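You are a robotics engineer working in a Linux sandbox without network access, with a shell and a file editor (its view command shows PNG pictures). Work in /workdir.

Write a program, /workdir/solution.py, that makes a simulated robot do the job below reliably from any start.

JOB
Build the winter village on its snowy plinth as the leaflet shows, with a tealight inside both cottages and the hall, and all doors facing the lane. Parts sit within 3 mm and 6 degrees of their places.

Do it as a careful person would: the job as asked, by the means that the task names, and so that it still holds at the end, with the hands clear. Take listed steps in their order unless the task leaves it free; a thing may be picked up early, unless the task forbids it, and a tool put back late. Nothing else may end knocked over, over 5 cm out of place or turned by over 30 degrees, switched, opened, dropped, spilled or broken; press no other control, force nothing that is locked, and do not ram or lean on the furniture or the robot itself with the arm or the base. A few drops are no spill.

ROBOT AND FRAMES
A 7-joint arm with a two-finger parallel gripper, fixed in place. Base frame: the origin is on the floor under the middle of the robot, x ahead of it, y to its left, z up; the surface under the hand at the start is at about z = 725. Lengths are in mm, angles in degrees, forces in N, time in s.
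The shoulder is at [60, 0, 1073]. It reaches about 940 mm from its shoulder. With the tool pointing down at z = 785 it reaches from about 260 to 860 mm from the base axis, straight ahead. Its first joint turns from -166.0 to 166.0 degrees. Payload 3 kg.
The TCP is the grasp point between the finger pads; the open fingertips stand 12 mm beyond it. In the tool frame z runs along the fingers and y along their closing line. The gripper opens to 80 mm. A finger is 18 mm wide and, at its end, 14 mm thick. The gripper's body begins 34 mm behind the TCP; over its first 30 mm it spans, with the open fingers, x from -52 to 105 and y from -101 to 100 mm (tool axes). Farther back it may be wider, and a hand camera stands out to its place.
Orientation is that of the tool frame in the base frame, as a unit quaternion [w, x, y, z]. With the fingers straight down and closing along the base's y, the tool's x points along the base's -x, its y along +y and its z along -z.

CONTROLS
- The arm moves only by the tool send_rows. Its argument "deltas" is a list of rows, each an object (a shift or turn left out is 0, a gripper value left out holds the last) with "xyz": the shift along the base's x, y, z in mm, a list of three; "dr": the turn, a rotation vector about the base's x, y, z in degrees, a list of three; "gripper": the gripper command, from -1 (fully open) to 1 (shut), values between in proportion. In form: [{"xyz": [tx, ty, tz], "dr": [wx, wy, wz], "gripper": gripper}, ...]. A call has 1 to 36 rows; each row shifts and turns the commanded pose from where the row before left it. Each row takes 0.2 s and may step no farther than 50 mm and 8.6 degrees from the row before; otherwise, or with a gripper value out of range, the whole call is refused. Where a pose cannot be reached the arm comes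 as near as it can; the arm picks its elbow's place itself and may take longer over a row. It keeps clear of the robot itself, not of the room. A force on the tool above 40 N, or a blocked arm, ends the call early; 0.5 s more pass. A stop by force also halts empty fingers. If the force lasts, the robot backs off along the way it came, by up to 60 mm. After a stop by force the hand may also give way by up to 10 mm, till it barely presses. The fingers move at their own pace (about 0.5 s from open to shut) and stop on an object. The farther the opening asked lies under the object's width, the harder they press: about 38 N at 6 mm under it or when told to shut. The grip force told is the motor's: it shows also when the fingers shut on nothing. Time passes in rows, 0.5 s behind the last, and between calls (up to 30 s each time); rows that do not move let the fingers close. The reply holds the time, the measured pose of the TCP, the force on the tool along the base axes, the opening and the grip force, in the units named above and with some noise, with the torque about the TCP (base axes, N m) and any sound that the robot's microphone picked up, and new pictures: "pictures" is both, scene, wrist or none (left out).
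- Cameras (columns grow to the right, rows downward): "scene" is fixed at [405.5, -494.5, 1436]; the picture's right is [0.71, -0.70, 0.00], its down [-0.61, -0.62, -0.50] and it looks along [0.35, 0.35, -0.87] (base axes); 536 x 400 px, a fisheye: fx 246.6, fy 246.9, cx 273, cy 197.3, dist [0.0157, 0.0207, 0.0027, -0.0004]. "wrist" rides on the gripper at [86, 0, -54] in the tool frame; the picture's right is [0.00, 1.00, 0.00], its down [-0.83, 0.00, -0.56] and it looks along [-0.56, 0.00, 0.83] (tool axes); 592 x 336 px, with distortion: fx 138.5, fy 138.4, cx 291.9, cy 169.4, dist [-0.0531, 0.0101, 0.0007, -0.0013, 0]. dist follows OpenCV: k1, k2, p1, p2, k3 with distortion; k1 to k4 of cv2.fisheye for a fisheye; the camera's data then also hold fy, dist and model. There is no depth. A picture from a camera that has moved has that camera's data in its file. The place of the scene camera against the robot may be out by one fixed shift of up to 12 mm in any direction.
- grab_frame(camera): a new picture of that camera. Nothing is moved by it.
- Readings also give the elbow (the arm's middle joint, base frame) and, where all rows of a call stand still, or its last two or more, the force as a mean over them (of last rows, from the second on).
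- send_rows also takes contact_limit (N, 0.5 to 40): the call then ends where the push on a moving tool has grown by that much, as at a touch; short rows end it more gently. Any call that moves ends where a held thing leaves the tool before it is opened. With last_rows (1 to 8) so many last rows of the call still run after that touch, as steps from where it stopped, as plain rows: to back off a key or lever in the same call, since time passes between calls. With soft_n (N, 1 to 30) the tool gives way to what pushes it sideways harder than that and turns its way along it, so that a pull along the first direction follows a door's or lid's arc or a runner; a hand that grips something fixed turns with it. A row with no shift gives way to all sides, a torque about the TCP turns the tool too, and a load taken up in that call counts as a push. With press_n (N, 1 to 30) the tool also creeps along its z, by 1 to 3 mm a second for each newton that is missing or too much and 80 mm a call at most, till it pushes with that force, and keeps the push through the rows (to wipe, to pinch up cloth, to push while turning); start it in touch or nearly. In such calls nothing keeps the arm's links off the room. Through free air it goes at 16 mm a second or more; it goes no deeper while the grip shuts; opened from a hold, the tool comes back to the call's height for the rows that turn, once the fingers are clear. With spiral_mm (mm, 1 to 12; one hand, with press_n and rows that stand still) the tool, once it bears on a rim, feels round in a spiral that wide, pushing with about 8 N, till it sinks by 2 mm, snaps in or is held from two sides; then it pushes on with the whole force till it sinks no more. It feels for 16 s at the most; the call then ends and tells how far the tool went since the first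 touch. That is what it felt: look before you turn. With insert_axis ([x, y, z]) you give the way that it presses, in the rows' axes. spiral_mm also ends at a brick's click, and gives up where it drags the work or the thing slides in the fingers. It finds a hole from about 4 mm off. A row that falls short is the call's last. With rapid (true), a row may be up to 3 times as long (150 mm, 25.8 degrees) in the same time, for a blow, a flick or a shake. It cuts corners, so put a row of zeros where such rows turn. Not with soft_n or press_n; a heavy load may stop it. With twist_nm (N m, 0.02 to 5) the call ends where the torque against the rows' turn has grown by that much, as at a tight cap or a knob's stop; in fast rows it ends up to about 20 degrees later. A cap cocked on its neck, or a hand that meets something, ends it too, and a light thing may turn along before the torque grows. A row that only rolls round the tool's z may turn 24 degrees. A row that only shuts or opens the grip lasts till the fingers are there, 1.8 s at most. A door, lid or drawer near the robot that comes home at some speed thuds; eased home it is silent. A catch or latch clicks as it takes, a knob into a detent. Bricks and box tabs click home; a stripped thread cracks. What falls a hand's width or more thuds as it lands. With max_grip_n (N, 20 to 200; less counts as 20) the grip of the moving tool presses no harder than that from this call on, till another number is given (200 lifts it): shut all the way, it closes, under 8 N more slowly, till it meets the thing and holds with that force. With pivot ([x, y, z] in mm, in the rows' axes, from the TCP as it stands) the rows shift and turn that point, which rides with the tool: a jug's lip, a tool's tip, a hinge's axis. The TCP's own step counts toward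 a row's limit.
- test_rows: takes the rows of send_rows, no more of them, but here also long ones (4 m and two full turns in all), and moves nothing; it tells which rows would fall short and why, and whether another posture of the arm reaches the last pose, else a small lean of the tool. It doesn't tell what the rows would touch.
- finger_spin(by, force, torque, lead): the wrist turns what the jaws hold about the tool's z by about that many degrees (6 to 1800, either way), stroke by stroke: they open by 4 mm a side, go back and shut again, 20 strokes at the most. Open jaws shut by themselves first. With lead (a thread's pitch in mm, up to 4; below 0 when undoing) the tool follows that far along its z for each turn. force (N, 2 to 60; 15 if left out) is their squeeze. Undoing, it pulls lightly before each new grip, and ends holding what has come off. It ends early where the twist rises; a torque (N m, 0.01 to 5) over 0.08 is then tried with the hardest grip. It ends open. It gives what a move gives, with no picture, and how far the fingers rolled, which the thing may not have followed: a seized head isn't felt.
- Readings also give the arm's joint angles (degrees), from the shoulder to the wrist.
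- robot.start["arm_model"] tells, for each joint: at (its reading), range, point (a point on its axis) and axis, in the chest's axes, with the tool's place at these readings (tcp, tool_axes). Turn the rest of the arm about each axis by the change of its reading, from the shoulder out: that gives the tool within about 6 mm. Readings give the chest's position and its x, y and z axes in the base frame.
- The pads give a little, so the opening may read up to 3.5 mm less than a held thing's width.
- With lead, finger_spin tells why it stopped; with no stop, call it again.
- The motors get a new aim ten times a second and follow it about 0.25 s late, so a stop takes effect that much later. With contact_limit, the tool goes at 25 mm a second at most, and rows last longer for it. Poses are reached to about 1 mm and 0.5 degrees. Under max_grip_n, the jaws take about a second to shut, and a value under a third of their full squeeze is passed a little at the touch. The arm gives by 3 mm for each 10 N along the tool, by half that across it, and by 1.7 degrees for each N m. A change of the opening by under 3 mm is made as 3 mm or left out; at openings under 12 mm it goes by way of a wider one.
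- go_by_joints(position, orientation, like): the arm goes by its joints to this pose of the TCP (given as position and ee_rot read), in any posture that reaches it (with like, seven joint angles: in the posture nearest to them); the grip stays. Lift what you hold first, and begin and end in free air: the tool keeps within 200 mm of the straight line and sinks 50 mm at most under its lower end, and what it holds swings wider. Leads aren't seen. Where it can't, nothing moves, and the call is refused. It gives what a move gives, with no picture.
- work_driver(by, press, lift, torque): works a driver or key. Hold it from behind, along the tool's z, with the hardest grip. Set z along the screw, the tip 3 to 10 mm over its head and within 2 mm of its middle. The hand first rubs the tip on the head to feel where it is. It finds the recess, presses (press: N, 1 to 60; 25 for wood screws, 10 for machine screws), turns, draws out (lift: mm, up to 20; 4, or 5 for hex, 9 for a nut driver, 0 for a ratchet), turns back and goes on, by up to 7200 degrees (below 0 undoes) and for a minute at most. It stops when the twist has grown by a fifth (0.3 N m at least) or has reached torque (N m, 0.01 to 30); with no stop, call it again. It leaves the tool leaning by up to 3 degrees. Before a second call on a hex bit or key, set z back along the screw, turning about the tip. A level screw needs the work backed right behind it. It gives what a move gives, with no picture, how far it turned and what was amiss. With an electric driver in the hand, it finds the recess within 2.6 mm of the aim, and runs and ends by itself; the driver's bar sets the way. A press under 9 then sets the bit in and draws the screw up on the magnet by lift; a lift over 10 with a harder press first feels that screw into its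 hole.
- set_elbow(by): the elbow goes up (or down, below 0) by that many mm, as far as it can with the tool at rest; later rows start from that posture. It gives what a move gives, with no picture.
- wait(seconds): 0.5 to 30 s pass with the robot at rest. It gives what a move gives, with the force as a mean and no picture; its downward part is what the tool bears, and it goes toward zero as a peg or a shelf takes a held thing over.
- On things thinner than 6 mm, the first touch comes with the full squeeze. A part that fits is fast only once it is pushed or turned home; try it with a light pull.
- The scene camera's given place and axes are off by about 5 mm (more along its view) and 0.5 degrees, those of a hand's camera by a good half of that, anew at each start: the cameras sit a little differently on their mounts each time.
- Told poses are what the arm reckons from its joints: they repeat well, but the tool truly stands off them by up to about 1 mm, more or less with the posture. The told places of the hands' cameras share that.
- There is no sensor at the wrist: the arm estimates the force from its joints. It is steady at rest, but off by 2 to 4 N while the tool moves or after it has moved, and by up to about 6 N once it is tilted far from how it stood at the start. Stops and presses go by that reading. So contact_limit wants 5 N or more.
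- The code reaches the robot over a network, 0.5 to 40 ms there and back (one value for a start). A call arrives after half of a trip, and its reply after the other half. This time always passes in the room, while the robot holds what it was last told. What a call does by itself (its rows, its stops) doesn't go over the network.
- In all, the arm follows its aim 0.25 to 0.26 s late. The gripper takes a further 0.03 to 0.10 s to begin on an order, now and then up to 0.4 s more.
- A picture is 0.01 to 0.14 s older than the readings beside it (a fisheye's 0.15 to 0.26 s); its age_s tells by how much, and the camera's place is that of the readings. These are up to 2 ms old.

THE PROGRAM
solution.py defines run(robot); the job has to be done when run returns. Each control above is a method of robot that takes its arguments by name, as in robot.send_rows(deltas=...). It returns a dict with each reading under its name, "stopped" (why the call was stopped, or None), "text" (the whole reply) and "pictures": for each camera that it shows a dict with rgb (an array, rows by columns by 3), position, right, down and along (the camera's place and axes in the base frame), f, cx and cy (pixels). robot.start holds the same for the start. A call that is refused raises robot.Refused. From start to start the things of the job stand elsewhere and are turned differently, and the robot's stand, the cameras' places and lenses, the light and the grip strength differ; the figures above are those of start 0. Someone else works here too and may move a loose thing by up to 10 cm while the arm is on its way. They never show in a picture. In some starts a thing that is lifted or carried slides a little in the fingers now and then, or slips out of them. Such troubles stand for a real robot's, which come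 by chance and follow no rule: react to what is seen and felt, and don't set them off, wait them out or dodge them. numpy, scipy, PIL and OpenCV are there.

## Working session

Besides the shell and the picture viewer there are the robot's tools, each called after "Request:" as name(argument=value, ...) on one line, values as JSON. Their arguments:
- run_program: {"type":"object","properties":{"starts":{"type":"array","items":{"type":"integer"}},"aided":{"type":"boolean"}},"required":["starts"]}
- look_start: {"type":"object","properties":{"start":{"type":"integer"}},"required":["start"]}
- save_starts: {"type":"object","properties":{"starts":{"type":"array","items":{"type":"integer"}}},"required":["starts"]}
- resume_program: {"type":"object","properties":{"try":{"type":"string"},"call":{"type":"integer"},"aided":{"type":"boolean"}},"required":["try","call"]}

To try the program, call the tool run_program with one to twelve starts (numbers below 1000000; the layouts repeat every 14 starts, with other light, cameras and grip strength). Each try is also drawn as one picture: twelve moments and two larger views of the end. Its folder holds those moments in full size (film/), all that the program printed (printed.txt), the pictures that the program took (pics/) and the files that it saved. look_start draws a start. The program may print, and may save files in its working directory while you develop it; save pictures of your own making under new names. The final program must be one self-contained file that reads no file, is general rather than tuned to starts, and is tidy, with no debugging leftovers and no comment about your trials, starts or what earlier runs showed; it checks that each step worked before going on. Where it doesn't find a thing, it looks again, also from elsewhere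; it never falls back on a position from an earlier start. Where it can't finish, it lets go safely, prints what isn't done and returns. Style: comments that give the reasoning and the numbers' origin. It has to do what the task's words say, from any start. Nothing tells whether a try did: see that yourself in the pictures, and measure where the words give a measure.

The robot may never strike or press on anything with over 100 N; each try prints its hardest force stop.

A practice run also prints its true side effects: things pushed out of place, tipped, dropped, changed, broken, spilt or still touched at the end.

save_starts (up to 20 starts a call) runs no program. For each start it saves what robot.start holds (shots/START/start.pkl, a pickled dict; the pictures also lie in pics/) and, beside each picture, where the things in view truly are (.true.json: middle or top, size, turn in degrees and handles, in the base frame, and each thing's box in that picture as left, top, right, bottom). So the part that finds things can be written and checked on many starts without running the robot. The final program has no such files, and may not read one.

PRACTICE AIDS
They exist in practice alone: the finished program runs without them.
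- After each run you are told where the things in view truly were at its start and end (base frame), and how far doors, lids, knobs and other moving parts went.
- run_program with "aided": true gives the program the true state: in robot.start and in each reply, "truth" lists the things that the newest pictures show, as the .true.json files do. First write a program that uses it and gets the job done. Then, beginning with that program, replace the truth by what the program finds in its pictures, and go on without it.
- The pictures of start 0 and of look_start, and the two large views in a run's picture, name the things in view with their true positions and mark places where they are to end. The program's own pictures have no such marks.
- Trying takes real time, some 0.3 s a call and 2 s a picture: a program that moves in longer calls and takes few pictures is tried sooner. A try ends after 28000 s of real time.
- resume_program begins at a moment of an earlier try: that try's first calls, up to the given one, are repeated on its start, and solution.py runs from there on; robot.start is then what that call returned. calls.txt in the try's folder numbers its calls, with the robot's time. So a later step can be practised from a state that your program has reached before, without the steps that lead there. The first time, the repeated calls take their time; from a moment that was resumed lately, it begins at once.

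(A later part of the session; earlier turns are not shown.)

```bash
cd /workdir && python lights.py 036 78:433,250,-40 79:451,-14,-92 80:372,381,-40 81:440,286,132 82:467,111,-90 83:467,246,-45 84:424,363,-46 85:458,354,-45 && cat src/50_arm.py src/30_view.py
```

```text
# ----------------------------------------------------------------------------------------- arm

FOREARM = 60.0          # half the thickness of the arm's links
TOUCH = 6.0             # N; the force reading wanders by up to 4 while the tool moves


class Kinematics:
    """The arm's model, to tell what it reaches and to choose postures with the elbow up."""

    def __init__(self, start):
        model = start['arm_model']
        chest, axes = np.array(start['chest position']), np.array(start['chest axes'])
        self.zero = np.array(model['at'])
        self.low, self.high = np.array(model['range']).T
        self.points = chest + np.array(model['point']) @ axes
        self.axes = np.array(model['axis']) @ axes
        self.tool = frame(chest + np.array(model['tcp']) @ axes)
        self.tool[:3, :3] = Rotation.from_matrix((np.array(model['tool_axes']) @ axes).T).as_matrix()
        self.shoulder = self.points[0]

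    def forward(self, joints):
        """The TCP's pose, and a point and the direction of each joint's axis."""
        turns = Rotation.from_rotvec(self.axes * np.radians(joints - self.zero)[:, None]).as_matrix()
        moved, points, axes = np.eye(4), [], []
        for turn, point, axis in zip(turns, self.points, self.axes):
            points.append(carry(moved, point))
            axes.append(moved[:3, :3] @ axis)
            moved[:3, 3] += moved[:3, :3] @ (point - turn @ point)
            moved[:3, :3] = moved[:3, :3] @ turn
        return moved @ self.tool, np.array(points), np.array(axes)

    def forearm(self, joints):
        """The middles of balls that make up the forearm; each is FOREARM in radius."""
        _, points, axes = self.forward(joints)
        spine = np.linspace(points[3], points[5], 8)
        # At the wrist, the sixth joint's housing stands out 130 mm to one side.
        return np.vstack([spine, spine[4:] + np.outer((30, 55, 65, 72), axes[5])])

    def azimuth(self, point):
        return np.degrees(np.arctan2(point[1] - self.shoulder[1], point[0] - self.shoulder[0]))

    def posture(self, pose, care=0.5):
        """Joint angles for a pose, inside their ranges by care times their reserve; None if there are none."""
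        azimuth, middle = self.azimuth(pose[:3, 3]), (self.low[6] + self.high[6]) / 2
        joints = np.array([azimuth, 30, 0, 115, 0, 35, middle + wrap(azimuth - yaw_of(pose) - middle)])
        step = np.ones(7)
        for _ in range(30):
            tool, points, axes = self.forward(joints)
            # 300 mm of shift weigh as much as a radian of turn.
            miss = step_between(tool, pose) * np.repeat([1 / 300, np.pi / 180], 3)
            if np.abs(miss).max() < 0.002 and abs(step[2]) < 0.5:
                # Under 40 degrees at the elbow the arm is as good as stretched.
                return joints if joints[3] > 20 + 20 * care else None
            rates = np.vstack([np.cross(axes, tool[:3, 3] - points).T / 300, axes.T])
            inverse = rates.T @ np.linalg.inv(rates @ rates.T + 1e-3 * np.eye(6))
            # The spare freedom draws the third joint towards zero, where the elbow is highest.
            pull = -0.3 * np.radians(joints) * (np.arange(7) == 2)
            step = np.degrees(inverse @ (miss - rates @ pull) + pull)
            joints = np.clip(joints + step * min(1, 25 / (np.abs(step).max() + 1e-9)),
                             self.low + care * JOINT_RESERVE, self.high - care * JOINT_RESERVE)
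        return None


class Setback(Exception):
    """An attempt went wrong; the message tells how."""


class Arm:
    """Moves, grips and takes pictures."""

    def __init__(self, robot):
        self.robot, self.reply = robot, robot.start
        self.kinematics, self.camera = Kinematics(robot.start), Camera(robot.start)
        self.aim = self.pose        # the commanded pose, from which rows count
        self.grasp = None           # the opening at which the fingers hold a part

    @property
    def pose(self):
        return told_pose(self.reply)

    @property
    def gap(self):
        return self.reply['finger_gap']

    def note(self, reply, aim):
        """Takes in the reply to a call that was to end at aim; tells whether it did."""
        self.reply = reply
        arrived = not reply['stopped'] and 'out of reach' not in reply['text']
        # Friction keeps the tool within these bounds of its aim, so rounding cannot add up.
        bounds = np.repeat([0.7, 0.4], 3) * arrived
        self.aim = nudge(self.pose, step_between(self.pose, aim).clip(-bounds, bounds))
        # Pads give by up to 3.5 mm; on a thin wall half its width has to do.
        if self.grasp and self.gap < self.grasp - min(4, self.grasp / 2):
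            self.grasp = self.gap if self.gap > 2 else None     # it may still hang on by a thinner piece
            raise Setback('it slipped in the fingers')
        return arrived

    def send(self, rows, **options):
        """Runs rows until one is stopped or falls short; tells whether all of them ran."""
        for first in range(0, len(rows), 36):
            batch, aim = rows[first:first + 36], self.aim
            for row in batch:
                aim = nudge(aim, np.r_[row.get('xyz', (0, 0, 0)), row.get('dr', (0, 0, 0))])
            if not self.note(self.robot.send_rows(deltas=batch, **options), aim):
                return False
        return True

    def rows_along(self, poses, pace=45.0):
        """Rows through poses, each of at most pace mm and 8.4 degrees."""
        rows, last = [], self.aim
        for pose in poses:
            step = step_between(last, pose)
            count = int(max(np.linalg.norm(step[:3]) / pace, np.linalg.norm(step[3:]) / 8.4)) + 1
            rows += [{'xyz': list(step[:3] / count), 'dr': list(step[3:] / count)}] * count
            last = pose
        return rows

    def move(self, *poses, pace=45.0, **options):
        """Goes through poses in free air."""
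        if not self.send(self.rows_along(poses, pace), **options):
            raise Setback('the hand met something' if self.reply['stopped'] else 'a pose is out of reach')

    def lower(self, pose):
        """Goes gently towards a pose till the hand, or what it holds, touches something."""
        self.send(self.rows_along([pose], pace=2.5), contact_limit=TOUCH)

    def swing(self, pose, joints):
        """Goes to a pose by the joints, in the posture nearest to those given; tells whether there is such a way."""
        try:
            reply = self.robot.go_by_joints(position=list(pose[:3, 3]), like=list(joints),
                                            orientation=list(np.roll(Rotation.from_matrix(pose[:3, :3]).as_quat(), 1)))
        except self.robot.Refused:
            return False
        if not self.note(reply, pose):
            raise Setback('the arm met something')
        return True

    def raise_elbow(self):
        """Goes back to the usual posture. The tool sways on the way, but only by some 3 mm in steps this small."""
        now, usual = np.array(self.reply['joint angles']), self.kinematics.posture(self.aim)
        if usual is not None:
            for joints in np.linspace(now, usual, int(np.abs(usual - now).max() / 15) + 2)[1:]:
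                self.swing(self.aim, joints)

    def follow(self, route):
        """Goes along a route in free air, stretch by stretch."""
        # A pose that stands twice makes a still row, in which the lagging arm turns the corner.
        route = [route[0], *route]
        for stretch in np.array_split(route, len(route) // 16 + 1):
            arrived = self.send(self.rows_along(stretch))
            if self.reply['stopped']:
                raise Setback('the hand met something')
            # Rows let the elbow drift aside till joints run out.
            if not arrived or abs(self.reply['joint angles'][2]) > 20:
                self.raise_elbow()
            if not arrived:
                raise Setback('a pose is out of reach')

    def open(self, gap):
        self.grasp = None
        self.send([{'gripper': float(np.clip(1 - 2 * gap / FULL_GAP, -1, 1))}])

    def shut(self, width):
        """Takes hold of something that is so wide."""
        # Under a limit, though it is above their squeeze, the jaws close slowly. A stop by force halts them.
        if not self.send([{'gripper': 1.0}], max_grip_n=60) or self.reply['finger_force'] < 10:
            raise Setback('the fingers met something as they shut')
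        if not max(width - 4.5, width / 2) < self.gap < width + 2:
            raise Setback(f'the fingers stop at {self.gap:.0f} mm, not at {width}')
        self.grasp = self.gap

    def look(self):
        """A picture at rest: the still row outlasts the picture's age."""
        self.send([{}], pictures='wrist')
        return View(self.camera, self.reply)

# ------------------------------------------------------------------------------------ pictures

CLEAR_EDGE = 0.08       # contrast from which an edge stands well above the pictures' grain


class Camera:
    """The hand's camera: its lens, and its true place on the tool as far as it is known."""

    def __init__(self, start):
        picture = start['pictures']['wrist']
        self.focal = np.array([picture['f'], picture.get('fy', picture['f'])])
        # The told centre counts from the first pixel's corner, arrays from its middle.
        self.centre = np.array([picture['cx'], picture['cy']]) - 0.5
        self.dist = np.array(picture['dist'], float)
        self.told_mount = frame(CAMERA_PLACE)
        self.told_mount[:3, :3] = told_pose(start)[:3, :3].T @ self.axes(picture)
        self.mount = self.told_mount.copy()
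        rows, columns = picture['rgb'].shape[:2]
        self.all_rays = unit(self.rays(np.stack(np.meshgrid(np.arange(columns), np.arange(rows)), -1)))

    @staticmethod
    def axes(picture):
        return Rotation.from_matrix(np.c_[picture['right'], picture['down'], picture['along']]).as_matrix()

    def project(self, points):
        """Pixels of points given in the camera's frame; those behind it fall far outside."""
        k1, k2, p1, p2, k3 = self.dist
        depth = np.maximum(points[..., 2], 1e-3)
        x, y = (np.clip(points[..., i] / depth, -4, 4) for i in (0, 1))
        r2 = x * x + y * y
        gain = 1 + r2 * (k1 + r2 * (k2 + r2 * k3))
        return np.stack([x * gain + 2 * p1 * x * y + p2 * (r2 + 2 * x * x),
                         y * gain + p1 * (r2 + 2 * y * y) + 2 * p2 * x * y], -1) * self.focal + self.centre

    def rays(self, pixels):
        flat = ((np.asarray(pixels, float) - self.centre) / self.focal).reshape(-1, 1, 2)
        ideal = cv2.undistortPointsIter(flat, np.eye(3), self.dist, None, None, (cv2.TERM_CRITERIA_COUNT, 30, 0))
        return np.c_[ideal.reshape(-1, 2), np.ones(len(flat))]


def told_pose(reply):
    pose = frame(reply['position'])
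    pose[:3, :3] = Rotation.from_quat(np.roll(reply['ee_rot'], -1)).as_matrix()
    return pose


def sample(image, pixels):
    """The image, interpolated at pixels of any leading shape."""
    flat = pixels.reshape(-1, 2).astype(np.float32)
    rows = np.pad(flat, ((0, 1024 - len(flat) % 1024), (0, 0))).reshape(-1, 1024, 2)
    values = cv2.remap(image, rows, None, cv2.INTER_CUBIC, borderMode=cv2.BORDER_REPLICATE)
    return values.reshape(-1, *image.shape[2:])[:len(flat)].reshape(*pixels.shape[:-1], *image.shape[2:])


class View:
    """One picture of the hand's camera, with the pose of the tool and of its fingers."""

    def __init__(self, camera, reply):
        picture = reply['pictures']['wrist']
        self.camera = camera
        # The picture's axes are told more finely than the tool's quaternion.
        self.tool = frame(reply['position'])
        self.tool[:3, :3] = camera.axes(picture) @ camera.told_mount[:3, :3].T
        self.hand = hand_outline(round(reply['finger_gap']))
        # Lenses blur light, not its coded values: edges lie true only in linear light.
        self.light = cv2.GaussianBlur((picture['rgb'].astype(np.float32) / 255) ** 2.2, (0, 0), 0.6)
        self.colours = None

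    def free(self):
        """1 where the picture looks past the hand, 0 on the hand and along the border."""
        rows, columns = self.light.shape[:2]
        pixels = np.stack(np.meshgrid(np.arange(1.5, columns, 4), np.arange(1.5, rows, 4)), -1)
        far = carry(self.camera.mount, 300 * self.camera.rays(pixels))
        hidden = self.hand.hides(far, self.camera.mount[:3, 3], 2).reshape(pixels.shape[:2])
        hidden[[0, -1]] = hidden[:, [0, -1]] = True
        return cv2.resize((~hidden).astype(np.uint8), (columns, rows), interpolation=cv2.INTER_NEAREST)

    @property
    def pose(self):
        return self.tool @ self.camera.mount

    def project(self, points):
        return self.camera.project(carry(invert(self.pose), points))

    def shows(self, points, others=()):
        """Whether points are in the picture and hidden by neither the hand nor other things."""
        pixels = self.project(points)
        seen = ((pixels > 5) & (pixels < np.array(self.light.shape[1::-1]) - 6)).all(axis=1)
        for other in (Thing(self.hand, self.tool), *others):
            seen[seen] = ~other.hides(points[seen], self.pose[:3, 3], 1.5)
        return seen

    def paint(self, image, corner, points, value):
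        """Fills the outline of points in a cutting of the picture that begins at corner."""
        outline = cv2.convexHull(((self.project(points) - corner).clip(-2000, 2000) * 16).round().astype(np.int32))
        cv2.fillConvexPoly(image, outline, value, shift=4)

    def crests(self, blur):
        """For each pixel, the products xx, xy, yy of the light's slope, scaled to about 1 on any clear edge."""
        light = cv2.GaussianBlur(self.light, (0, 0), blur) if blur else self.light
        across, down = (cv2.Scharr(light, -1, *order) / 32 for order in ((1, 0), (0, 1)))
        products = np.stack([across * across, across * down, down * down], -1).sum(axis=2)
        products /= light.mean(axis=2, keepdims=True) + 0.01
        peaks = cv2.dilate(products[..., 0] + products[..., 2], np.ones((3 + 2 * round(blur),) * 2))
        return products / (peaks[..., None] + (CLEAR_EDGE / (2 + blur)) ** 2)

    def find_edges(self, points, directions, reach):
        """Looks for the edge near each point, across its direction and up to reach pixels away.

        Returns the pixels found, the normals searched along and the edges' contrast.
        """
        pixels = self.project(points)
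        along = unit(self.project(points + 0.5 * directions) - pixels)
        normals = along[:, ::-1] * (1, -1)
        offsets = np.arange(-reach - 1, reach + 1.1, 0.25)
        lines = pixels[:, None] + offsets[:, None] * normals[:, None]
        profile = sum(sample(self.light, lines + k * along[:, None]) for k in (-1, 0, 1)) / 3
        slope = np.linalg.norm(profile[:, 4:] - profile[:, :-4], axis=2)
        offsets = offsets[2:-2]
        # Contrast is judged against the local light, so that dark edges count like bright ones.
        contrast = slope / np.sqrt(profile[:, 2:-2].mean(axis=2).clip(0) + 0.01)
        peaks = (slope[:, 1:-1] >= slope[:, :-2]) & (slope[:, 1:-1] > slope[:, 2:])
        merit = peaks * np.sqrt(contrast[:, 1:-1]) * np.exp(-0.5 * (offsets[1:-1] / reach) ** 2)
        rows, best = np.arange(len(points)), merit.argmax(axis=1) + 1
        before, peak, after = (slope[rows, best + k] for k in (-1, 0, 1))
        shift = offsets[best] + 0.125 * np.clip((after - before) / (2 * peak - before - after + 1e-9), -1, 1)
        return pixels + shift[:, None] * normals, normals, contrast[rows, best] * (merit.max(axis=1) > 0)


def edges_in(view, thing, others):
    """The thing's edge samples that a view shows, in the thing's own frame."""
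    eye = view.pose[:3, 3]
    edges = thing.shape.seen_edges(carry(invert(thing.pose), eye))
    return edges[view.shows(carry(thing.pose, edges[:, :3]), in_the_way(others, eye, thing))]


def in_sight(view, thing, others):
    """The share of the thing's edges that a view shows, of those that face it and are not sunk into a seat."""
    eye = view.pose[:3, 3]
    points = carry(thing.pose, thing.shape.seen_edges(carry(invert(thing.pose), eye))[:, :3])
    others = in_the_way(others, eye, thing)
    for other in others:
        points = points[other.shape.distance(carry(invert(other.pose), points)) > 1.5]
    return view.shows(points, others).mean() if len(points) >= 8 else 0.0


def in_the_way(others, eye, thing):
    """Those of the other things that come near the line of sight to a thing."""
    sight = thing.middle - eye

    def is_near(other):
        along = np.clip((other.middle - eye) @ sight / (sight @ sight), 0, 1)
        return np.linalg.norm(eye + along * sight - other.middle) < other.shape.size + thing.shape.size

    return [other for other in others if other is not thing and is_near(other)]


def fit(thing, views, spread, others=(), reaches=(3, 2, 1.3), axes=np.eye(3), calibrate=False):
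    """Moves a thing till its edges lie on those in the views; returns the share of them that do.

    spread tells how far the pose may be out, along and about the given axes. With calibrate, the
    camera's place on the tool is fitted as well. Round by round, edges are sought less far away.
    """
    camera, probe = views[0].camera, 0.05
    freedoms = np.kron(np.eye(2), axes.T) * np.array(spread)[:, None]
    # The camera's place is told to about 3 mm and 0.3 degrees.
    slack = np.diag([3, 3, 3, 0.3, 0.3, 0.3]) if calibrate else np.zeros((0, 6))
    first, amounts, share = thing.pose, np.zeros(6 + len(slack)), 0.0
    if calibrate:
        amounts[6:] = step_between(camera.told_mount, camera.mount) / slack.diagonal()
    shown = [(view, edges) for view in views if len(edges := edges_in(view, thing, others)) >= 8]
    for reach in reaches if shown else ():
        misses, rates, weights = [], [], []
        for view, edges in shown:
            local, points = edges[:, :3], carry(thing.pose, edges[:, :3])
            found, normals, contrast = view.find_edges(points, edges[:, 3:6] @ thing.pose[:3, :3].T, reach)
            pixels = view.project(points)
            moved = [view.project(carry(nudge(thing.pose, probe * step), local)) for step in freedoms]
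            moved += [camera.project(carry(invert(view.tool @ nudge(camera.mount, probe * step)), points))
                      for step in slack]
            rates.append(((np.array(moved) - pixels) * normals).sum(axis=2).T / probe)
            misses.append(((found - pixels) * normals).sum(axis=1))
            weights.append(np.clip(contrast / CLEAR_EDGE, 0, 1) ** 2)
        misses, rates, weights = (np.concatenate(rows) for rows in (misses, rates, weights))
        change = np.zeros(len(amounts))
        for _ in range(8):
            # Far misses are other edges. Neighbouring samples err alike, so each counts for a pixel.
            trust = weights / (1 + ((misses - rates @ change) / (reach / 4)) ** 2)
            change = np.linalg.solve((rates.T * trust) @ rates + np.eye(len(amounts)),
                                     (rates.T * trust) @ misses - amounts)
        amounts += change
        thing.pose = nudge(first, amounts[:6] @ freedoms)
        if calibrate:
            camera.mount = nudge(camera.told_mount, amounts[6:] @ slack)
        share = np.mean(weights * (np.abs(misses - rates @ change) < 0.6))
    return share
```

View /workdir/v/lights.png

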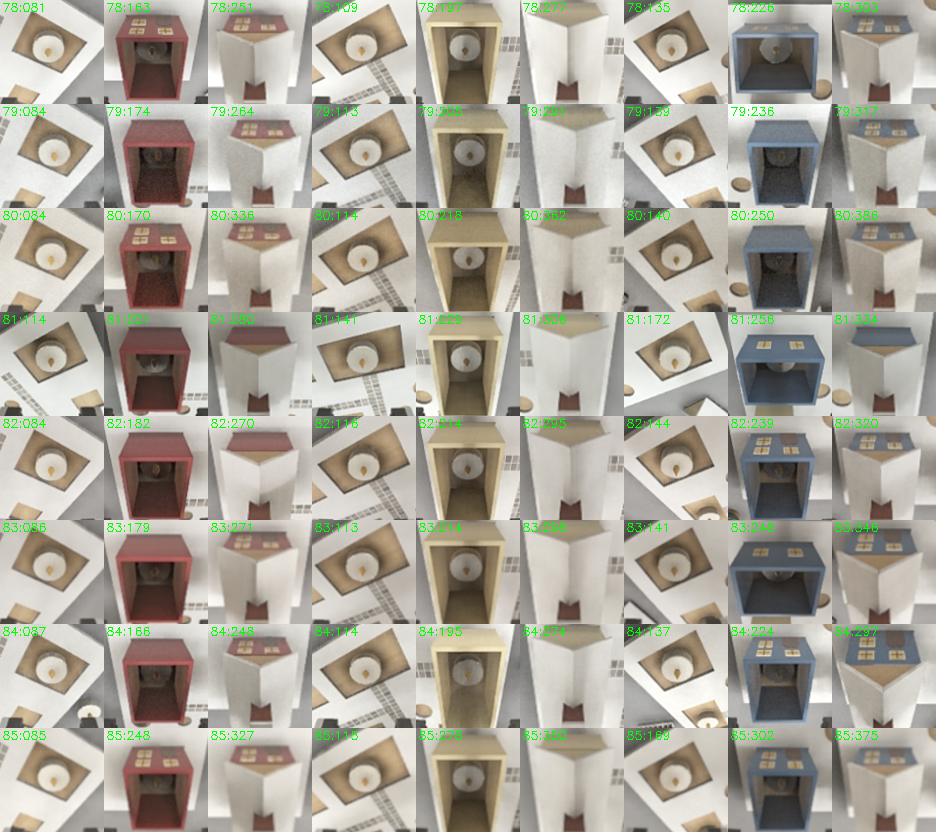

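```bash
cd /workdir && cat src/60_plan.py
```

```text
# --------------------------------------------------------------------------------------- grips

LEANS = (0, 12, -12, 24, -24, 35, -35, 45, -45)
PAD = np.array([[x, 0, z] for x in np.arange(-8.5, 9) for z in np.arange(-9.5, 12)])    # a point per mm^2
TIPS = rectangle(18, 0, 12)
SLIDE = 6.0             # a grip should outlast the part's sliding down by so much
FALLEN = 25.0           # from this tilt on, a part is stood up before it is carried to its seat
ENTRY = 30.0            # the hand goes so far along its fingers onto a part that does not stand

# A way to hold a part, with all the poses of the tool on it that the part's symmetry makes alike.
# rest is the part's pose over a spot on the table where the grip can set it down.
Grip = collections.namedtuple('Grip', 'merit width poses rest', defaults=[np.eye(4)])


def opening(width):
    """Wide enough for the errors of a close look, without reaching far towards the neighbours."""
    return min(width + 12, FULL_GAP)


def release(width):
    """Enough to let go of a part. The jaws get to an opening under 12 only by way of a wider one."""
    return float(np.clip(width + 6, 13, FULL_GAP))


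def hand_at(tool, gap):
    return [Thing(fingers(round(gap)), tool), Thing(HAND_BODY, tool)]


def entry_to(tool, part):
    """The pose from which the hand goes onto a part; it comes down to that pose from above."""
    return backed(tool, ENTRY if tilt_of(part.pose) > 5 else 0)


def firmness(faces, lean, spots):
    """How well pads with this lean hold the faces (up to 1), for spots of the TCP; x runs along the faces."""
    x, _, z = np.moveaxis(carry(tool_frame(lean=lean), PAD) + spots[:, None], -1, 0)
    # A turned part is touched along a line, which the pads' give widens to a few millimetres.
    touch, after = ((np.abs(x) <= max(faces.run, 3)) & (height >= faces.bottom) & (height <= faces.top)
                    for height in (z, z + SLIDE))
    middle = (x * touch).sum(axis=1) / np.maximum(touch.sum(axis=1), 1)
    merit = (np.sqrt(touch.mean(axis=1)) + np.sqrt(after.mean(axis=1))) / 2
    merit -= np.abs(middle) / 80 + np.abs(middle - spots[:, 0]) / 60
    return np.where(touch.sum(axis=1) >= 30, merit, 0)


def awkwardness(faces):
    """A wide grip leaves the open fingers little room, and one off the middle lets the part sag."""
    return 0.3 * (faces.width > 70) + abs(faces.aside) / 120


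def fits_on(kind, tool, width):
    """Whether the hand, at this pose on a part or a little deeper, touches it with nothing but the pads' faces."""
    part = Thing(kind, frame())
    return (Thing(HAND_BODY, tool).gap_to(part, 5) > 4
            and all(hand_at(backed(tool, way), width + 4)[0].gap_to(part, 2) > 1.5 for way in (0, -3)))


@functools.cache
def grips(kind):
    """The ways to hold a kind of part so that it can be set into its seat, the best first."""
    found, repeat = [], 360 if kind.front else kind.period or 15
    for faces, lean in itertools.product(kind.faces, LEANS):
        shifts = (0, -0.6 * faces.run, 0.6 * faces.run) if faces.run > 15 else (0, -4, 4)
        heights = np.arange(kind.tips[0], kind.tips[1] + 0.5)[::-1] - carry(tool_frame(lean=lean), TIPS)[:, 2].min()
        for first, shift in itertools.product([yaw for yaw in faces.yaws if yaw < faces.yaws[0] + repeat], shifts):
            spots, options = np.array([[shift, faces.aside, height] for height in heights]), []
            for merit, spot in zip(firmness(faces, lean, spots), spots):
                # A lower grip has less room round it, so it is kept only if it holds better.
                tool = tool_frame(spot, 0, lean)
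                if (merit > (options[-1][0] + 0.005 if options else 0.2)
                        and fits_on(kind, frame(yaw=first) @ tool, faces.width)):
                    options.append((merit, tool))
            for merit, tool in options[::-4]:
                poses = [frame(yaw=yaw) @ tool for yaw in range(first, first + 360, repeat)]
                # A leaning hand strains the wrist.
                found.append(Grip(merit - abs(lean) / 120 - awkwardness(faces), faces.width, poses))
    return sorted(found, key=lambda grip: -grip.merit)


def on_the_mat(kind, pose):
    """The pose, shifted so that the part rests on the origin."""
    part = Thing(kind, pose)
    return nudge(pose, -np.r_[part.middle[:2], part.bottom])


def resting(kind, tool, lean, limit, width):
    """The pose nearest to upright in which a part can be set down with the hand clear of the table.

    tool is the hand's pose on the part and lean its lean there; over the table it leans up to limit.
    """
    for leaning in np.clip(lean, -limit, limit) * np.linspace(1, 0, 16):
        rest = on_the_mat(kind, nudge(frame(), np.r_[0, 0, 0, (lean - leaning) * tool[:3, 1]]))
        pads, body = hand_at(rest @ tool, opening(width))
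        if pads.bottom > 2 and body.bottom > 7:
            break
    return rest


def toppled(kind, rest, push):
    """The tilt at which a part ends if it is let go in a pose, and pushed by some degrees the wrong way."""
    up, tilts = rest[2, :3], np.radians(np.arange(181))
    ups = np.outer(np.cos(tilts), (0, 0, 1)) + np.outer(np.sin(tilts), unit(up * (1, 1, 0) + (1e-6, 0, 0)))
    heights = ((kind.centroid - kind.shape.corners) @ ups.T).max(axis=0)
    tilt = min(round(tilt_of(rest)) + push, 179)
    way = 1 if heights[tilt + 1] < heights[tilt] else -1
    while 0 <= tilt + way <= 180 and heights[tilt + way] < heights[tilt]:
        tilt += way
    return tilt


def fallen_grips(part, table):
    """The ways to take a fallen part with the closing line level, each with the hand's lean on the part."""
    for faces in part.kind.faces:
        # A thin part that lies flat leaves the pads only a narrow band between itself and the table.
        step = 2.0 if faces.run > 5 else 1.0
        spots = np.array([[x, faces.aside, z] for x in np.arange(-faces.run - 12, faces.run + 12.1, step)
                          for z in np.arange(faces.bottom - 9, faces.top + 10, step)])
        for yaw, lean in itertools.product(faces.yaws, (*LEANS, 30, -30)):
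            side = part.pose @ frame(yaw=yaw)
            if abs(side[2, 1]) > (0.5 if part.kind.period else 0.135):
                continue
            lean = wrap(lean + np.degrees(np.arctan2(-side[2, 0], side[2, 2])))
            pads = hand_at(side @ tool_frame(lean=lean), opening(faces.width))[0]
            tips = carry(side, spots)[:, 2] - side[2, 3] + pads.bottom - table.pose[2, 3]
            merits, least, count = firmness(faces, lean, spots), 1.8, 0
            # Of equally firm spots, the one nearer to the part's top leaves the hand more room.
            for index in np.argsort(-merits - spots[:, 2] / 500):
                if merits[index] < 0.1 or tips[index] < least or count == 3:
                    continue
                tool = frame(yaw=yaw) @ tool_frame(spots[index], 0, lean)
                if (Thing(pads.shape, part.pose @ tool).gap_to(table.plinth, 2) == 2
                        and all(fits_on(part.kind, backed(tool, way), faces.width) for way in (0, 10, 20, ENTRY))):
                    yield Grip(merits[index] - awkwardness(faces), faces.width, [tool]), lean
                    # Higher spots are offered too, in case the part lies on something.
                    least, count = tips[index] + 1.5 * (1 + count), count + 1


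def righting_grips(part, table):
    """The ways to turn a fallen part about the closing line so that it comes to rest nearer to upright."""
    found = []
    for grip, lean in fallen_grips(part, table) if tilt_of(part.pose) > FALLEN else ():
        # The arm gets to a steeper lean in few places, so that is the second choice, and a near thing the last.
        for limit, push, lack in ((46, 7, 0), (60, 7, 0.2), (60, 2, 0.5)):
            rest = resting(part.kind, grip.poses[0], lean, limit, grip.width)
            end = toppled(part.kind, rest, push)
            if end < tilt_of(part.pose) - 20:
                lack += (end + abs(tilt_of(rest) - end)) / 100
                found.append(grip._replace(merit=grip.merit - lack, rest=rest))
                break
    return sorted(found, key=lambda grip: -grip.merit)


def shifting_grips(part, table):
    """The ways to take a part elsewhere: upright if it about stands, else as it lies."""
    if tilt_of(part.pose) <= FALLEN:
        return grips(part.kind)
    found = [grip._replace(merit=grip.merit - (180 - tilt_of(part.pose @ grip.poses[0])) / 120,
                           rest=on_the_mat(part.kind, part.pose)) for grip, _ in fallen_grips(part, table)]
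    return sorted(found, key=lambda grip: -grip.merit)


# ------------------------------------------------------------------------------------ planning

ROOM_WORTH = 0.6        # what ample room for the hand is worth against a full grip
SIDE_ROOM, HEADROOM = 14.0, 15.0    # beside and over things on the way; rows cut corners by half of that
PUSH = 30.0             # so far a part is pushed when the fingers cannot get round it
STRIDE = 25.0           # between the poses of a route, which the side room bridges

# The tool's pose on the part, and the part's pose on its seat (or, set aside, in the base frame).
Plan = collections.namedtuple('Plan', 'merit width grip turn')


class Relief:
    """How high things stand over each point of the table, widened by the room that is kept beside them."""

    CELL, CELLS = 4.0, 600

    def __init__(self, table, things, floor):
        self.into = invert(table.pose)
        heights = np.full((self.CELLS, self.CELLS), floor, np.float32)
        for thing in things:
            points = carry(thing.pose, thing.shape.cloud(5))
            np.maximum.at(heights, self.cells(points), points[:, 2])
        width = 2 * round(SIDE_ROOM / self.CELL) + 1
        self.heights = cv2.dilate(heights, cv2.getStructuringElement(cv2.MORPH_ELLIPSE, (width, width)))
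        places = (np.arange(self.CELLS) - self.CELLS // 2) * self.CELL
        # Behind the mat stands the wall. What stands on the next table is unknown, so it is given a wide berth.
        self.heights[np.abs(places) > table.size[0] / 2 + 100] = floor + 100
        self.heights[:, places > table.size[1] / 2 - 10] = 5000

    def cells(self, points):
        cells = (points @ self.into[:2, :3].T + self.into[:2, 3]) / self.CELL + self.CELLS // 2
        return tuple(np.moveaxis(cells.astype(int).clip(0, self.CELLS - 1), -1, 0))

    def under(self, points):
        return self.heights[self.cells(points)]


class Planner:
    """Chooses grips and ways that keep the hand off everything on and behind the table."""

    def __init__(self, table, kinematics):
        self.table, self.kinematics = table, kinematics
        self.chance = np.random.default_rng(0)
        self.whim = 0.0         # the say that chance has in choosing grips and spots, so that no failure repeats itself
        # The tool's yaw against the arm's plane when the last joint is in the middle of its range.
        self.untwisted = -(kinematics.low[6] + kinematics.high[6]) / 2
        # The mat's far edge, where the wall stands, is found to about 10 mm.
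        wall = Shape([(None, box(3000, 100, -100, 1500, y=table.size[1] / 2 + 40))], spacing=500)
        top = Shape([(None, box(3000, 3000, -100, 0))], spacing=500)
        self.bounds = [Thing(wall, table.pose), Thing(top, table.pose)]

    def room(self, tool, gap, things, care=1.0, margins=(1.5, 4)):
        """How freely the hand stands: 1 with ample room, 0 where it might touch.

        care scales what counts as ample, and margins are the least for the fingers and for the body.
        """
        room = 1.0
        for piece, least, more in zip(hand_at(tool, gap), margins, (5.5 * care, 12 * care)):
            for thing in (*things, *self.bounds):
                distance = piece.gap_to(thing, least + more)
                if least < distance < least + more:
                    # Heights are known better than places, so less is needed underneath.
                    distance = max(distance, Thing(piece.shape, raised(piece.pose, more)).gap_to(thing, least + more))
                room = min(room, (distance - least) / more)
                if room <= 0:
                    return 0.0
        return room

    def reaches(self, tool, things, care=1.0):
        """Whether the arm gets to a pose with its forearm clear of things and of the table."""
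        joints = self.kinematics.posture(tool, care)
        if joints is None:
            return False
        # The arm's own choice of its elbow's place shifts the forearm a little.
        balls, least = self.kinematics.forearm(joints), FOREARM + 5 + 10 * care
        return all(thing.shape.distance(carry(invert(thing.pose), balls)).min() > least
                   for thing in (*things, self.bounds[1]) if thing.top > balls[:, 2].min() - least)

    def twist(self, tool):
        """About how far the last joint is from the middle of its range."""
        return wrap(yaw_of(tool) - self.kinematics.azimuth(tool[:3, 3]) - self.untwisted)

    def best_pose(self, part, grip, gap, things, care, dislike):
        """Of a grip's poses on a part, the best that the arm reaches, after what it lacks; or None."""
        rated = []
        for pose in grip.poses:
            tool = part.pose @ pose
            room = self.room(tool, gap, things, care)
            if room > 0 and tilt_of(part.pose) > 5:
                room = min(room, self.room(entry_to(tool, part), gap, things, care))
            if room > 0 and (lack := dislike(tool)) < np.inf:
                rated.append((lack + ROOM_WORTH * (1 - room) + 0.05 * (self.twist(tool) / 150) ** 2, pose))
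        for lack, pose in sorted(rated, key=lambda entry: entry[0]):
            tool = part.pose @ pose
            way = (tool, raised(entry_to(tool, part), 65), raised(entry_to(tool, part), 130))
            if all(self.reaches(stop, things) for stop in way):
                return lack, pose
        return None

    def picking(self, part, grip, things, failed):
        def dislike(tool):
            # A pose that has failed is disliked, and so is one in which the camera cannot see the part.
            # After a second failure it is ruled out.
            repeats = sum(np.linalg.norm(step_between(tool, pose) * np.repeat([1, 0.5], 3)) < 10 for pose in failed)
            hidden = any(thing.hides(tool[None, :3, 3], carry(tool, CAMERA_PLACE)) for thing in things)
            return 0.3 * (repeats + hidden) + self.chance.uniform(0, self.whim) if repeats < 2 else np.inf

        return self.best_pose(part, grip, opening(grip.width), things, 1.0, dislike)

    def can_take(self, part, things):
        """Whether things leave the hand some way to take a part that stands."""
        return any(self.picking(part, grip, things, ()) for grip in grips(part.kind))

    def obstructs(self, thing, part, grip):
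        """Whether a thing keeps the hand or the forearm from a part, at the first pose of a grip."""
        tool = part.pose @ grip.poses[0]
        return not (all(self.room(pose, opening(grip.width), [thing]) for pose in (tool, entry_to(tool, part)))
                    and self.reaches(tool, [thing]))

    def least_blocked(self, part, choices, things):
        """Of the grips in choices, the one on a part that the fewest things obstruct, and those things."""
        singles = [grip._replace(poses=[pose]) for grip in choices for pose in grip.poses]
        options = [(grip, [thing for thing in things if thing is not part and self.obstructs(thing, part, grip)])
                   for grip in singles if self.picking(part, grip, [self.table.plinth, *self.table.leaflet], ())]
        return min(options, key=lambda option: len(option[1]), default=(None, []))

    def placing(self, part, grip, things):
        def dislike(tool):
            # Facing the plinth's middle, the camera sees the most of it.
            return 0.04 * (1 + tool[:2, 0] @ unit(self.table.plinth.middle - tool[:3, 3])[:2])

        # What is built is known more closely than what is loose.
        return self.best_pose(part, grip, release(grip.width), things, 0.3, dislike)

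    def plan(self, part, seat, things, failed=()):
        """The best grip that both takes a part and sets it on its seat, unlike the poses that failed."""
        others, best = [thing for thing in things if thing is not part], None
        for grip in grips(part.kind):
            if best and grip.merit < best.merit + 0.05:
                break
            place = self.placing(Thing(part.kind, seat), grip, others)
            if place and not (best and grip.merit - place[0] <= best.merit):
                pick = self.picking(part, grip, others, failed)
                if pick and not (best and grip.merit - place[0] - pick[0] <= best.merit):
                    best = Plan(grip.merit - place[0] - pick[0], grip.width, pick[1], place[1] @ invert(pick[1]))
        return best

    def free_spots(self, near, things):
        """Places on the mat with room round them, within easy reach and off its edges, the best first."""
        points = grid(self.table.pose, *self.table.size, 10)
        taken = Relief(self.table, things, 0).under(points) > 0
        room = np.minimum(10 * cv2.distanceTransform((~taken).astype(np.uint8), cv2.DIST_L2, 5), 100)
        radius = np.linalg.norm(points[..., :2] - self.kinematics.shoulder[:2], axis=2)
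        merit = room - np.linalg.norm(points - near, axis=2) / 10 - (np.abs(radius - 530) - 130).clip(0) / 2
        merit -= (110 - self.table.inside(points)).clip(0) + self.chance.uniform(0, 300 * self.whim, merit.shape)
        spots = []
        for index in np.argsort(-merit, axis=None):
            point = points.reshape(-1, 3)[index]
            if room.flat[index] > 25 and all(np.linalg.norm(point - spot) > 50 for spot in spots) and len(spots) < 10:
                spots.append(point)
        return spots

    def rests(self, kind, grip, tool, things):
        """Poses on the mat in which a part can be set down that is held with a grip, now at tool."""
        for spot in self.free_spots(tool[:3, 3], things):
            for turn in (0, 45, -45, 90, -90, 135, -135, 180):
                yaw = yaw_of(tool) + turn - yaw_of(grip.rest @ grip.poses[0])
                part = Thing(kind, frame(spot, yaw) @ grip.rest)
                if all(part.gap_to(thing, 15) >= 15 for thing in things):
                    place = self.best_pose(part, grip, opening(grip.width), things, 1.0, lambda _: 0)
                    if place and place[0] < 0.2:
                        yield part.pose

    def plan_aside(self, part, choices, things, failed=(), suits=lambda pose: True, village=()):
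        """A plan that takes a part by one of the grips in choices to a free spot, in a pose that suits.

        If it stands there, it must not get shut in by village, which will be built before its turn.
        """
        others, picks = [thing for thing in things if thing is not part], []
        for grip in choices:
            if len(picks) >= 3 and grip.merit < max(picks, key=lambda entry: entry[0])[0]:
                break
            if pick := self.picking(part, grip, others, failed):
                picks.append((grip.merit - pick[0], grip._replace(poses=[pick[1]])))
        for merit, grip in sorted(picks, key=lambda entry: -entry[0])[:6]:
            tool, load = part.pose @ grip.poses[0], Thing(part.kind, invert(grip.poses[0]))
            rests = (pose for pose in self.rests(part.kind, grip, tool, others)
                     if tilt_of(pose) > 1 or self.can_take(Thing(part.kind, pose), village))
            for pose in itertools.islice(rests, 24):
                goal = raised(pose @ grip.poses[0], HEADROOM)
                if suits(pose) and self.route(tool, goal, grip.width, others, self.table.pose[2, 3], load):
                    return Plan(merit, grip.width, grip.poses[0], pose)
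        return None

    def pushing(self, part, heading):
        """Poses in which the shut fingers stand 7 mm behind a part, to push it along a heading."""
        behind, across = frame(part.middle, heading), frame(yaw=self.kinematics.azimuth(part.middle))[:3, 1]
        rear = carry(invert(behind), part.corners)[:, 0].min()
        # Pointing away from the robot, the fingers reach farther out.
        for lean, turn in itertools.product((0, 25, 45), ANY_SIDE):
            tool = nudge(tool_frame(carry(behind, [rear, 0, 0]), heading + turn), np.r_[0, 0, 0, -lean * across])
            if self.kinematics.posture(tool) is None:
                continue
            tool = raised(tool, part.bottom - hand_at(tool, 0)[0].bottom)
            for aside, height in itertools.product((0, 18, -18, 36, -36), range(4, 36, 3)):
                starts = (nudge(tool, behind[:3, :3] @ (-back, aside, height)) for back in range(15, 60, 3))
                yield from itertools.islice((start for start in starts if all(
                    piece.gap_to(part, 6) == 6 for piece in hand_at(start, 0))), 1)

    def plan_push(self, part, things):
        """The first and last pose of shut fingers that push a part to where it has more room; or None."""
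        others, ways = [thing for thing in things if thing is not part], []
        for heading in range(0, 360, 15):
            way = frame(yaw=heading)[:3, 0]
            # Lifted a little, the part does not count as meeting what it rests on.
            moved = [Thing(part.kind, nudge(part.pose, share * PUSH * way + (0, 0, 3))) for share in (0.3, 0.6, 1)]
            gaps = [min(thing.gap_to(other, 2 * PUSH) for other in others) for thing in moved]
            # A part that is near the end of the arm's reach or near the mat's edge has to come away from there.
            before, after = (max(thing.distance_to(self.kinematics.shoulder) - 760,
                                 60 - self.table.inside(thing.middle), 0) for thing in (part, moved[-1]))
            if min(gaps) > 0 and after <= max(before - 8, 0):
                ways.append((gaps[-1] - 2 * after + self.chance.uniform(0, 8), heading, way))
        for _, heading, way in sorted(ways, key=lambda entry: -entry[0]):
            for start in self.pushing(part, heading):
                poses = [nudge(start, distance * way) for distance in np.linspace(0, PUSH + 7, 4)]
                if (any(hand_at(pose, 0)[0].gap_to(part, 1) < 0 for pose in poses[:-1])
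                        and all(self.room(pose, 0, others) for pose in poses)
                        and all(self.reaches(pose, things) for pose in (start, poses[-1], raised(start, 100)))):
                    return start, poses[-1]
        return None

    def route(self, start, goal, gap, things, floor, load=None):
        """Poses from over start to over goal that keep the hand over floor and off things; or None."""
        return Router(self, start, goal, gap, things, floor, load).best_route()


class Router:
    """Seeks the cheapest way between two poses of the tool.

    A way is a list of stops that hold x, y, the twist, and the tool's tilt as a rotation vector; the
    heights follow from the relief. A load (given in the tool's frame) goes as low and as far from
    the table's edges as can be, so that neither it nor anything else comes to harm if it slips.
    """

    def __init__(self, planner, start, goal, gap, things, floor, load):
        self.planner, self.kinematics, self.things, self.load = planner, planner.kinematics, things, load
        self.relief = Relief(planner.table, things, floor)
        self.heights = start[2, 3], goal[2, 3]
        self.first, self.last = (np.r_[tool[:2, 3], planner.twist(tool), Rotation.from_matrix(
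            (frame(yaw=-yaw_of(tool)) @ tool @ tool_frame())[:3, :3]).as_rotvec(True)] for tool in (start, goal))
        self.cloud = np.vstack([HAND_BODY.cloud(16), fingers(round(gap)).cloud(7)]
                               + ([carry(load.pose, load.shape.cloud(7))] if load else []))

    def ways(self):
        """Straight or by one point, and with the hand's turn timed variously."""
        first, last = self.first, self.last
        yield [first, last]
        low, high = sorted(self.kinematics.azimuth(stop) for stop in (first, last))
        points = [carry(frame(self.kinematics.shoulder, azimuth), [radius, 0, 0])[:2]
                  for radius in range(340, 781, 70) for azimuth in np.arange(low - 12, high + 20, 4000 / radius)]
        for point in [first[:2], last[:2], *points]:
            before, after = np.linalg.norm(point - first[:2]) + 1, np.linalg.norm(point - last[:2]) + 1
            for shares in ((before / (before + after),), (0, 1), (0,), (1,)):
                stops = [np.r_[point, first[2:] + share * (last - first)[2:]] for share in shares]
                yield [first, *stops, last]
                if np.abs([first[3:], last[3:]]).max() > 15 and shares[0] == 0:
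                    # A leaning tool cannot be turned all round everywhere.
                    yield [first, *(stop * (1, 1, 1, 0, 0, 0) for stop in stops), last]

    @staticmethod
    def strides(stops):
        """How many rows each leg of a way takes."""
        legs = np.diff(stops, axis=0)
        return np.maximum(np.linalg.norm(legs[:, :2], axis=1) / STRIDE, np.linalg.norm(legs[:, 2:], axis=1) / 7)

    def rated(self, stops):
        """The cost of a way, and its poses."""
        legs = [np.linspace(first, last, int(count) + 2)[1:]
                for first, last, count in zip(stops, stops[1:], self.strides(stops))]
        rows = np.vstack([stops[0], *legs])
        yaws = rows[:, 2] + self.kinematics.azimuth(rows.T) + self.planner.untwisted
        poses = np.tile(np.eye(4), (len(rows), 1, 1))
        poses[:, :3, :3] = (Rotation.from_euler('z', yaws[:, None], True)
                            * Rotation.from_rotvec(rows[:, 3:], True)).as_matrix() @ tool_frame()[:3, :3]
        poses[:, :2, 3] = rows[:, :2]
        points = carry_all(poses, self.cloud)
        needs = np.pad((self.relief.under(points) - points[..., 2]).max(axis=1) + HEADROOM, 1, 'edge')
        least = np.linspace(*self.heights, len(rows))
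        least[1:-1] *= self.load is None
        poses[:, 2, 3] = heights = np.max([needs[:-2], needs[1:-1], needs[2:], least], axis=0)
        costs = 1 + np.abs(np.diff(heights, prepend=self.heights[0])) / 45
        if self.load:
            corners = carry_all(poses, self.load.corners)
            falls = corners[..., 2].min(axis=1) - self.planner.table.pose[2, 3]
            margins = self.planner.table.inside(corners.mean(axis=1)) - falls / 2
            costs *= (1 + (falls / 35) ** 2) * (1 + 6 * ramp(margins, 60, 0))
        return costs.sum() + abs(heights[-1] - self.heights[1]) / 45, poses

    def is_possible(self, poses):
        # Anything higher comes of a way that touches the wall.
        return (poses[:, 2, 3].max() < 1200
                and all(self.planner.reaches(pose, self.things, 0.5) for pose in poses[::-2]))

    def variations(self, stops, cost):
        """Ever cheaper ways that come of bending one by chance, each with its cost and poses."""
        chance, halfway = self.planner.chance, [np.mean(stops[:2], axis=0), np.mean(stops[-2:], axis=0)]
        stops = np.insert(stops, [1, len(stops) - 1], halfway, axis=0)
        for size in np.geomspace(60, 15, 400):
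            trial, which = stops.copy(), chance.integers(len(stops) - 2)
            trial[1:-1][which:which + chance.integers(1, 4), :3] += chance.normal(0, size, 3)
            radii = np.linalg.norm(trial[1:-1, :2] - self.kinematics.shoulder[:2], axis=1)
            if np.abs(trial[1:-1, 2]).max() < 150 and 320 < radii.min() and radii.max() < 790:
                lower, poses = self.rated(trial)
                if lower < cost:
                    stops, cost = trial, lower
                    yield cost, poses

    def best_route(self):
        waiting, best, route, bound = [], None, None, np.inf
        ways = sorted(self.ways(), key=lambda stops: self.strides(stops).sum())
        for number, stops in enumerate(ways):
            # No way costs less than its number of rows, so the best one so far bounds the search.
            if self.strides(stops).sum() < bound:
                waiting.append((*self.rated(stops), stops))
            if number % 40 == 0 or number == len(ways) - 1:
                for cost, poses, way in sorted(waiting, key=lambda entry: entry[0]):
                    if cost < bound and self.is_possible(poses):
                        best, route, bound = way, poses, cost
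                waiting = []
        if best and self.load:
            better = [poses for _, poses in self.variations(best, bound)]
            route = next((poses for poses in better[::-2] if self.is_possible(poses)), route)
        return best and list(route)
```

```bash
cd /workdir && cat ev.py | head -40; python ev.py 034_start71 120 215 | cut -c1-420
```

```text
import sys,glob,re,signal
signal.signal(signal.SIGPIPE,signal.SIG_DFL)
lo,hi=(int(sys.argv[2]),int(sys.argv[3])) if len(sys.argv)>3 else (0,99999)
for d in sorted(glob.glob(f'runs/{sys.argv[1]}*')):
    try: L=open(d+'/debug.txt').read().split('\n')
    except Exception: print(d,'no debug'); continue
    print('==',d[5:],sum(' placed' in l for l in L),'| last:',L[-2][:70] if len(L)>1 else '')
    out=[];prev=''
    for l in L:
        m=re.search(r'call (\d+)|\[ (\d+) ',l); n=int(m[1] or m[2]) if m else lo
        if not lo<=n<=hi: continue
        w=l.split()[:1]; w=w[0] if w else ''
        what=re.match(r'\s*\w+ ([a-z ]*?) ?(\[|call|\d)',l); what=what[1] if what else ''
        e=re.search(r'err \[(.*?)\] yaw (\S+) tilt (\S+)',l); e=f" e{sum(float(x)**2 for x in e[1].split())**.5:.0f} t{e[3]}" if e else ''
        s=None
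        if w=='SOUGHT': s=f"seek {what}@{n} m{re.search(r'merit (\S+)',l)[1]}{e}"
        elif w=='SETBACK': s=f"!{l[8:l.index(' call')][:32]}@{n}"
        elif w=='LOST' and not(prev=='FOUND' and n==pn): s=f"lost {what}@{n}{e}"
        elif w=='ASIDE': s=f"aside@{n} t{l.split()[-1]}"
        elif w=='DROP': s=f"\nDROP {what}@{n}"
        elif w=='SLID': s=f"slid {what}@{n} {re.search(r'\[(.*?)\]',l)[1].split()[2]}{e}"
        elif w=='NOTE' or 'Error' in l or 'REFUSED' in l: s=l[:100]
        elif 'passed its limit' in l: s=f'FORCE@{n}'
        elif 'blocked' in l: s=f'BLOCKED@{n}'
        elif 'since the first touch' in l: s=f'spiral@{n}'
        elif 'out of reach' in l: s=f'short@{n}'
        elif l.startswith('survey') and not l.startswith('survey 18'): s=l[:10]
        if s and (not out or s!=out[-1]): out.append(s)
        prev,pn=w,n
    print('; '.join(out))
== 034_start71 20 | last:  INSPECTED call 836 t 1406.7 18
aside@138 t0; !the hand met something@160; aside@166 t0; lost blue cottage@183 e128 t0/0; seek spire@183 m0.86 e2 t1/0; seek blue cottage@198 m1.1 e1 t180/0; seek blue cottage@212 m1.11 e1 t180/0
```

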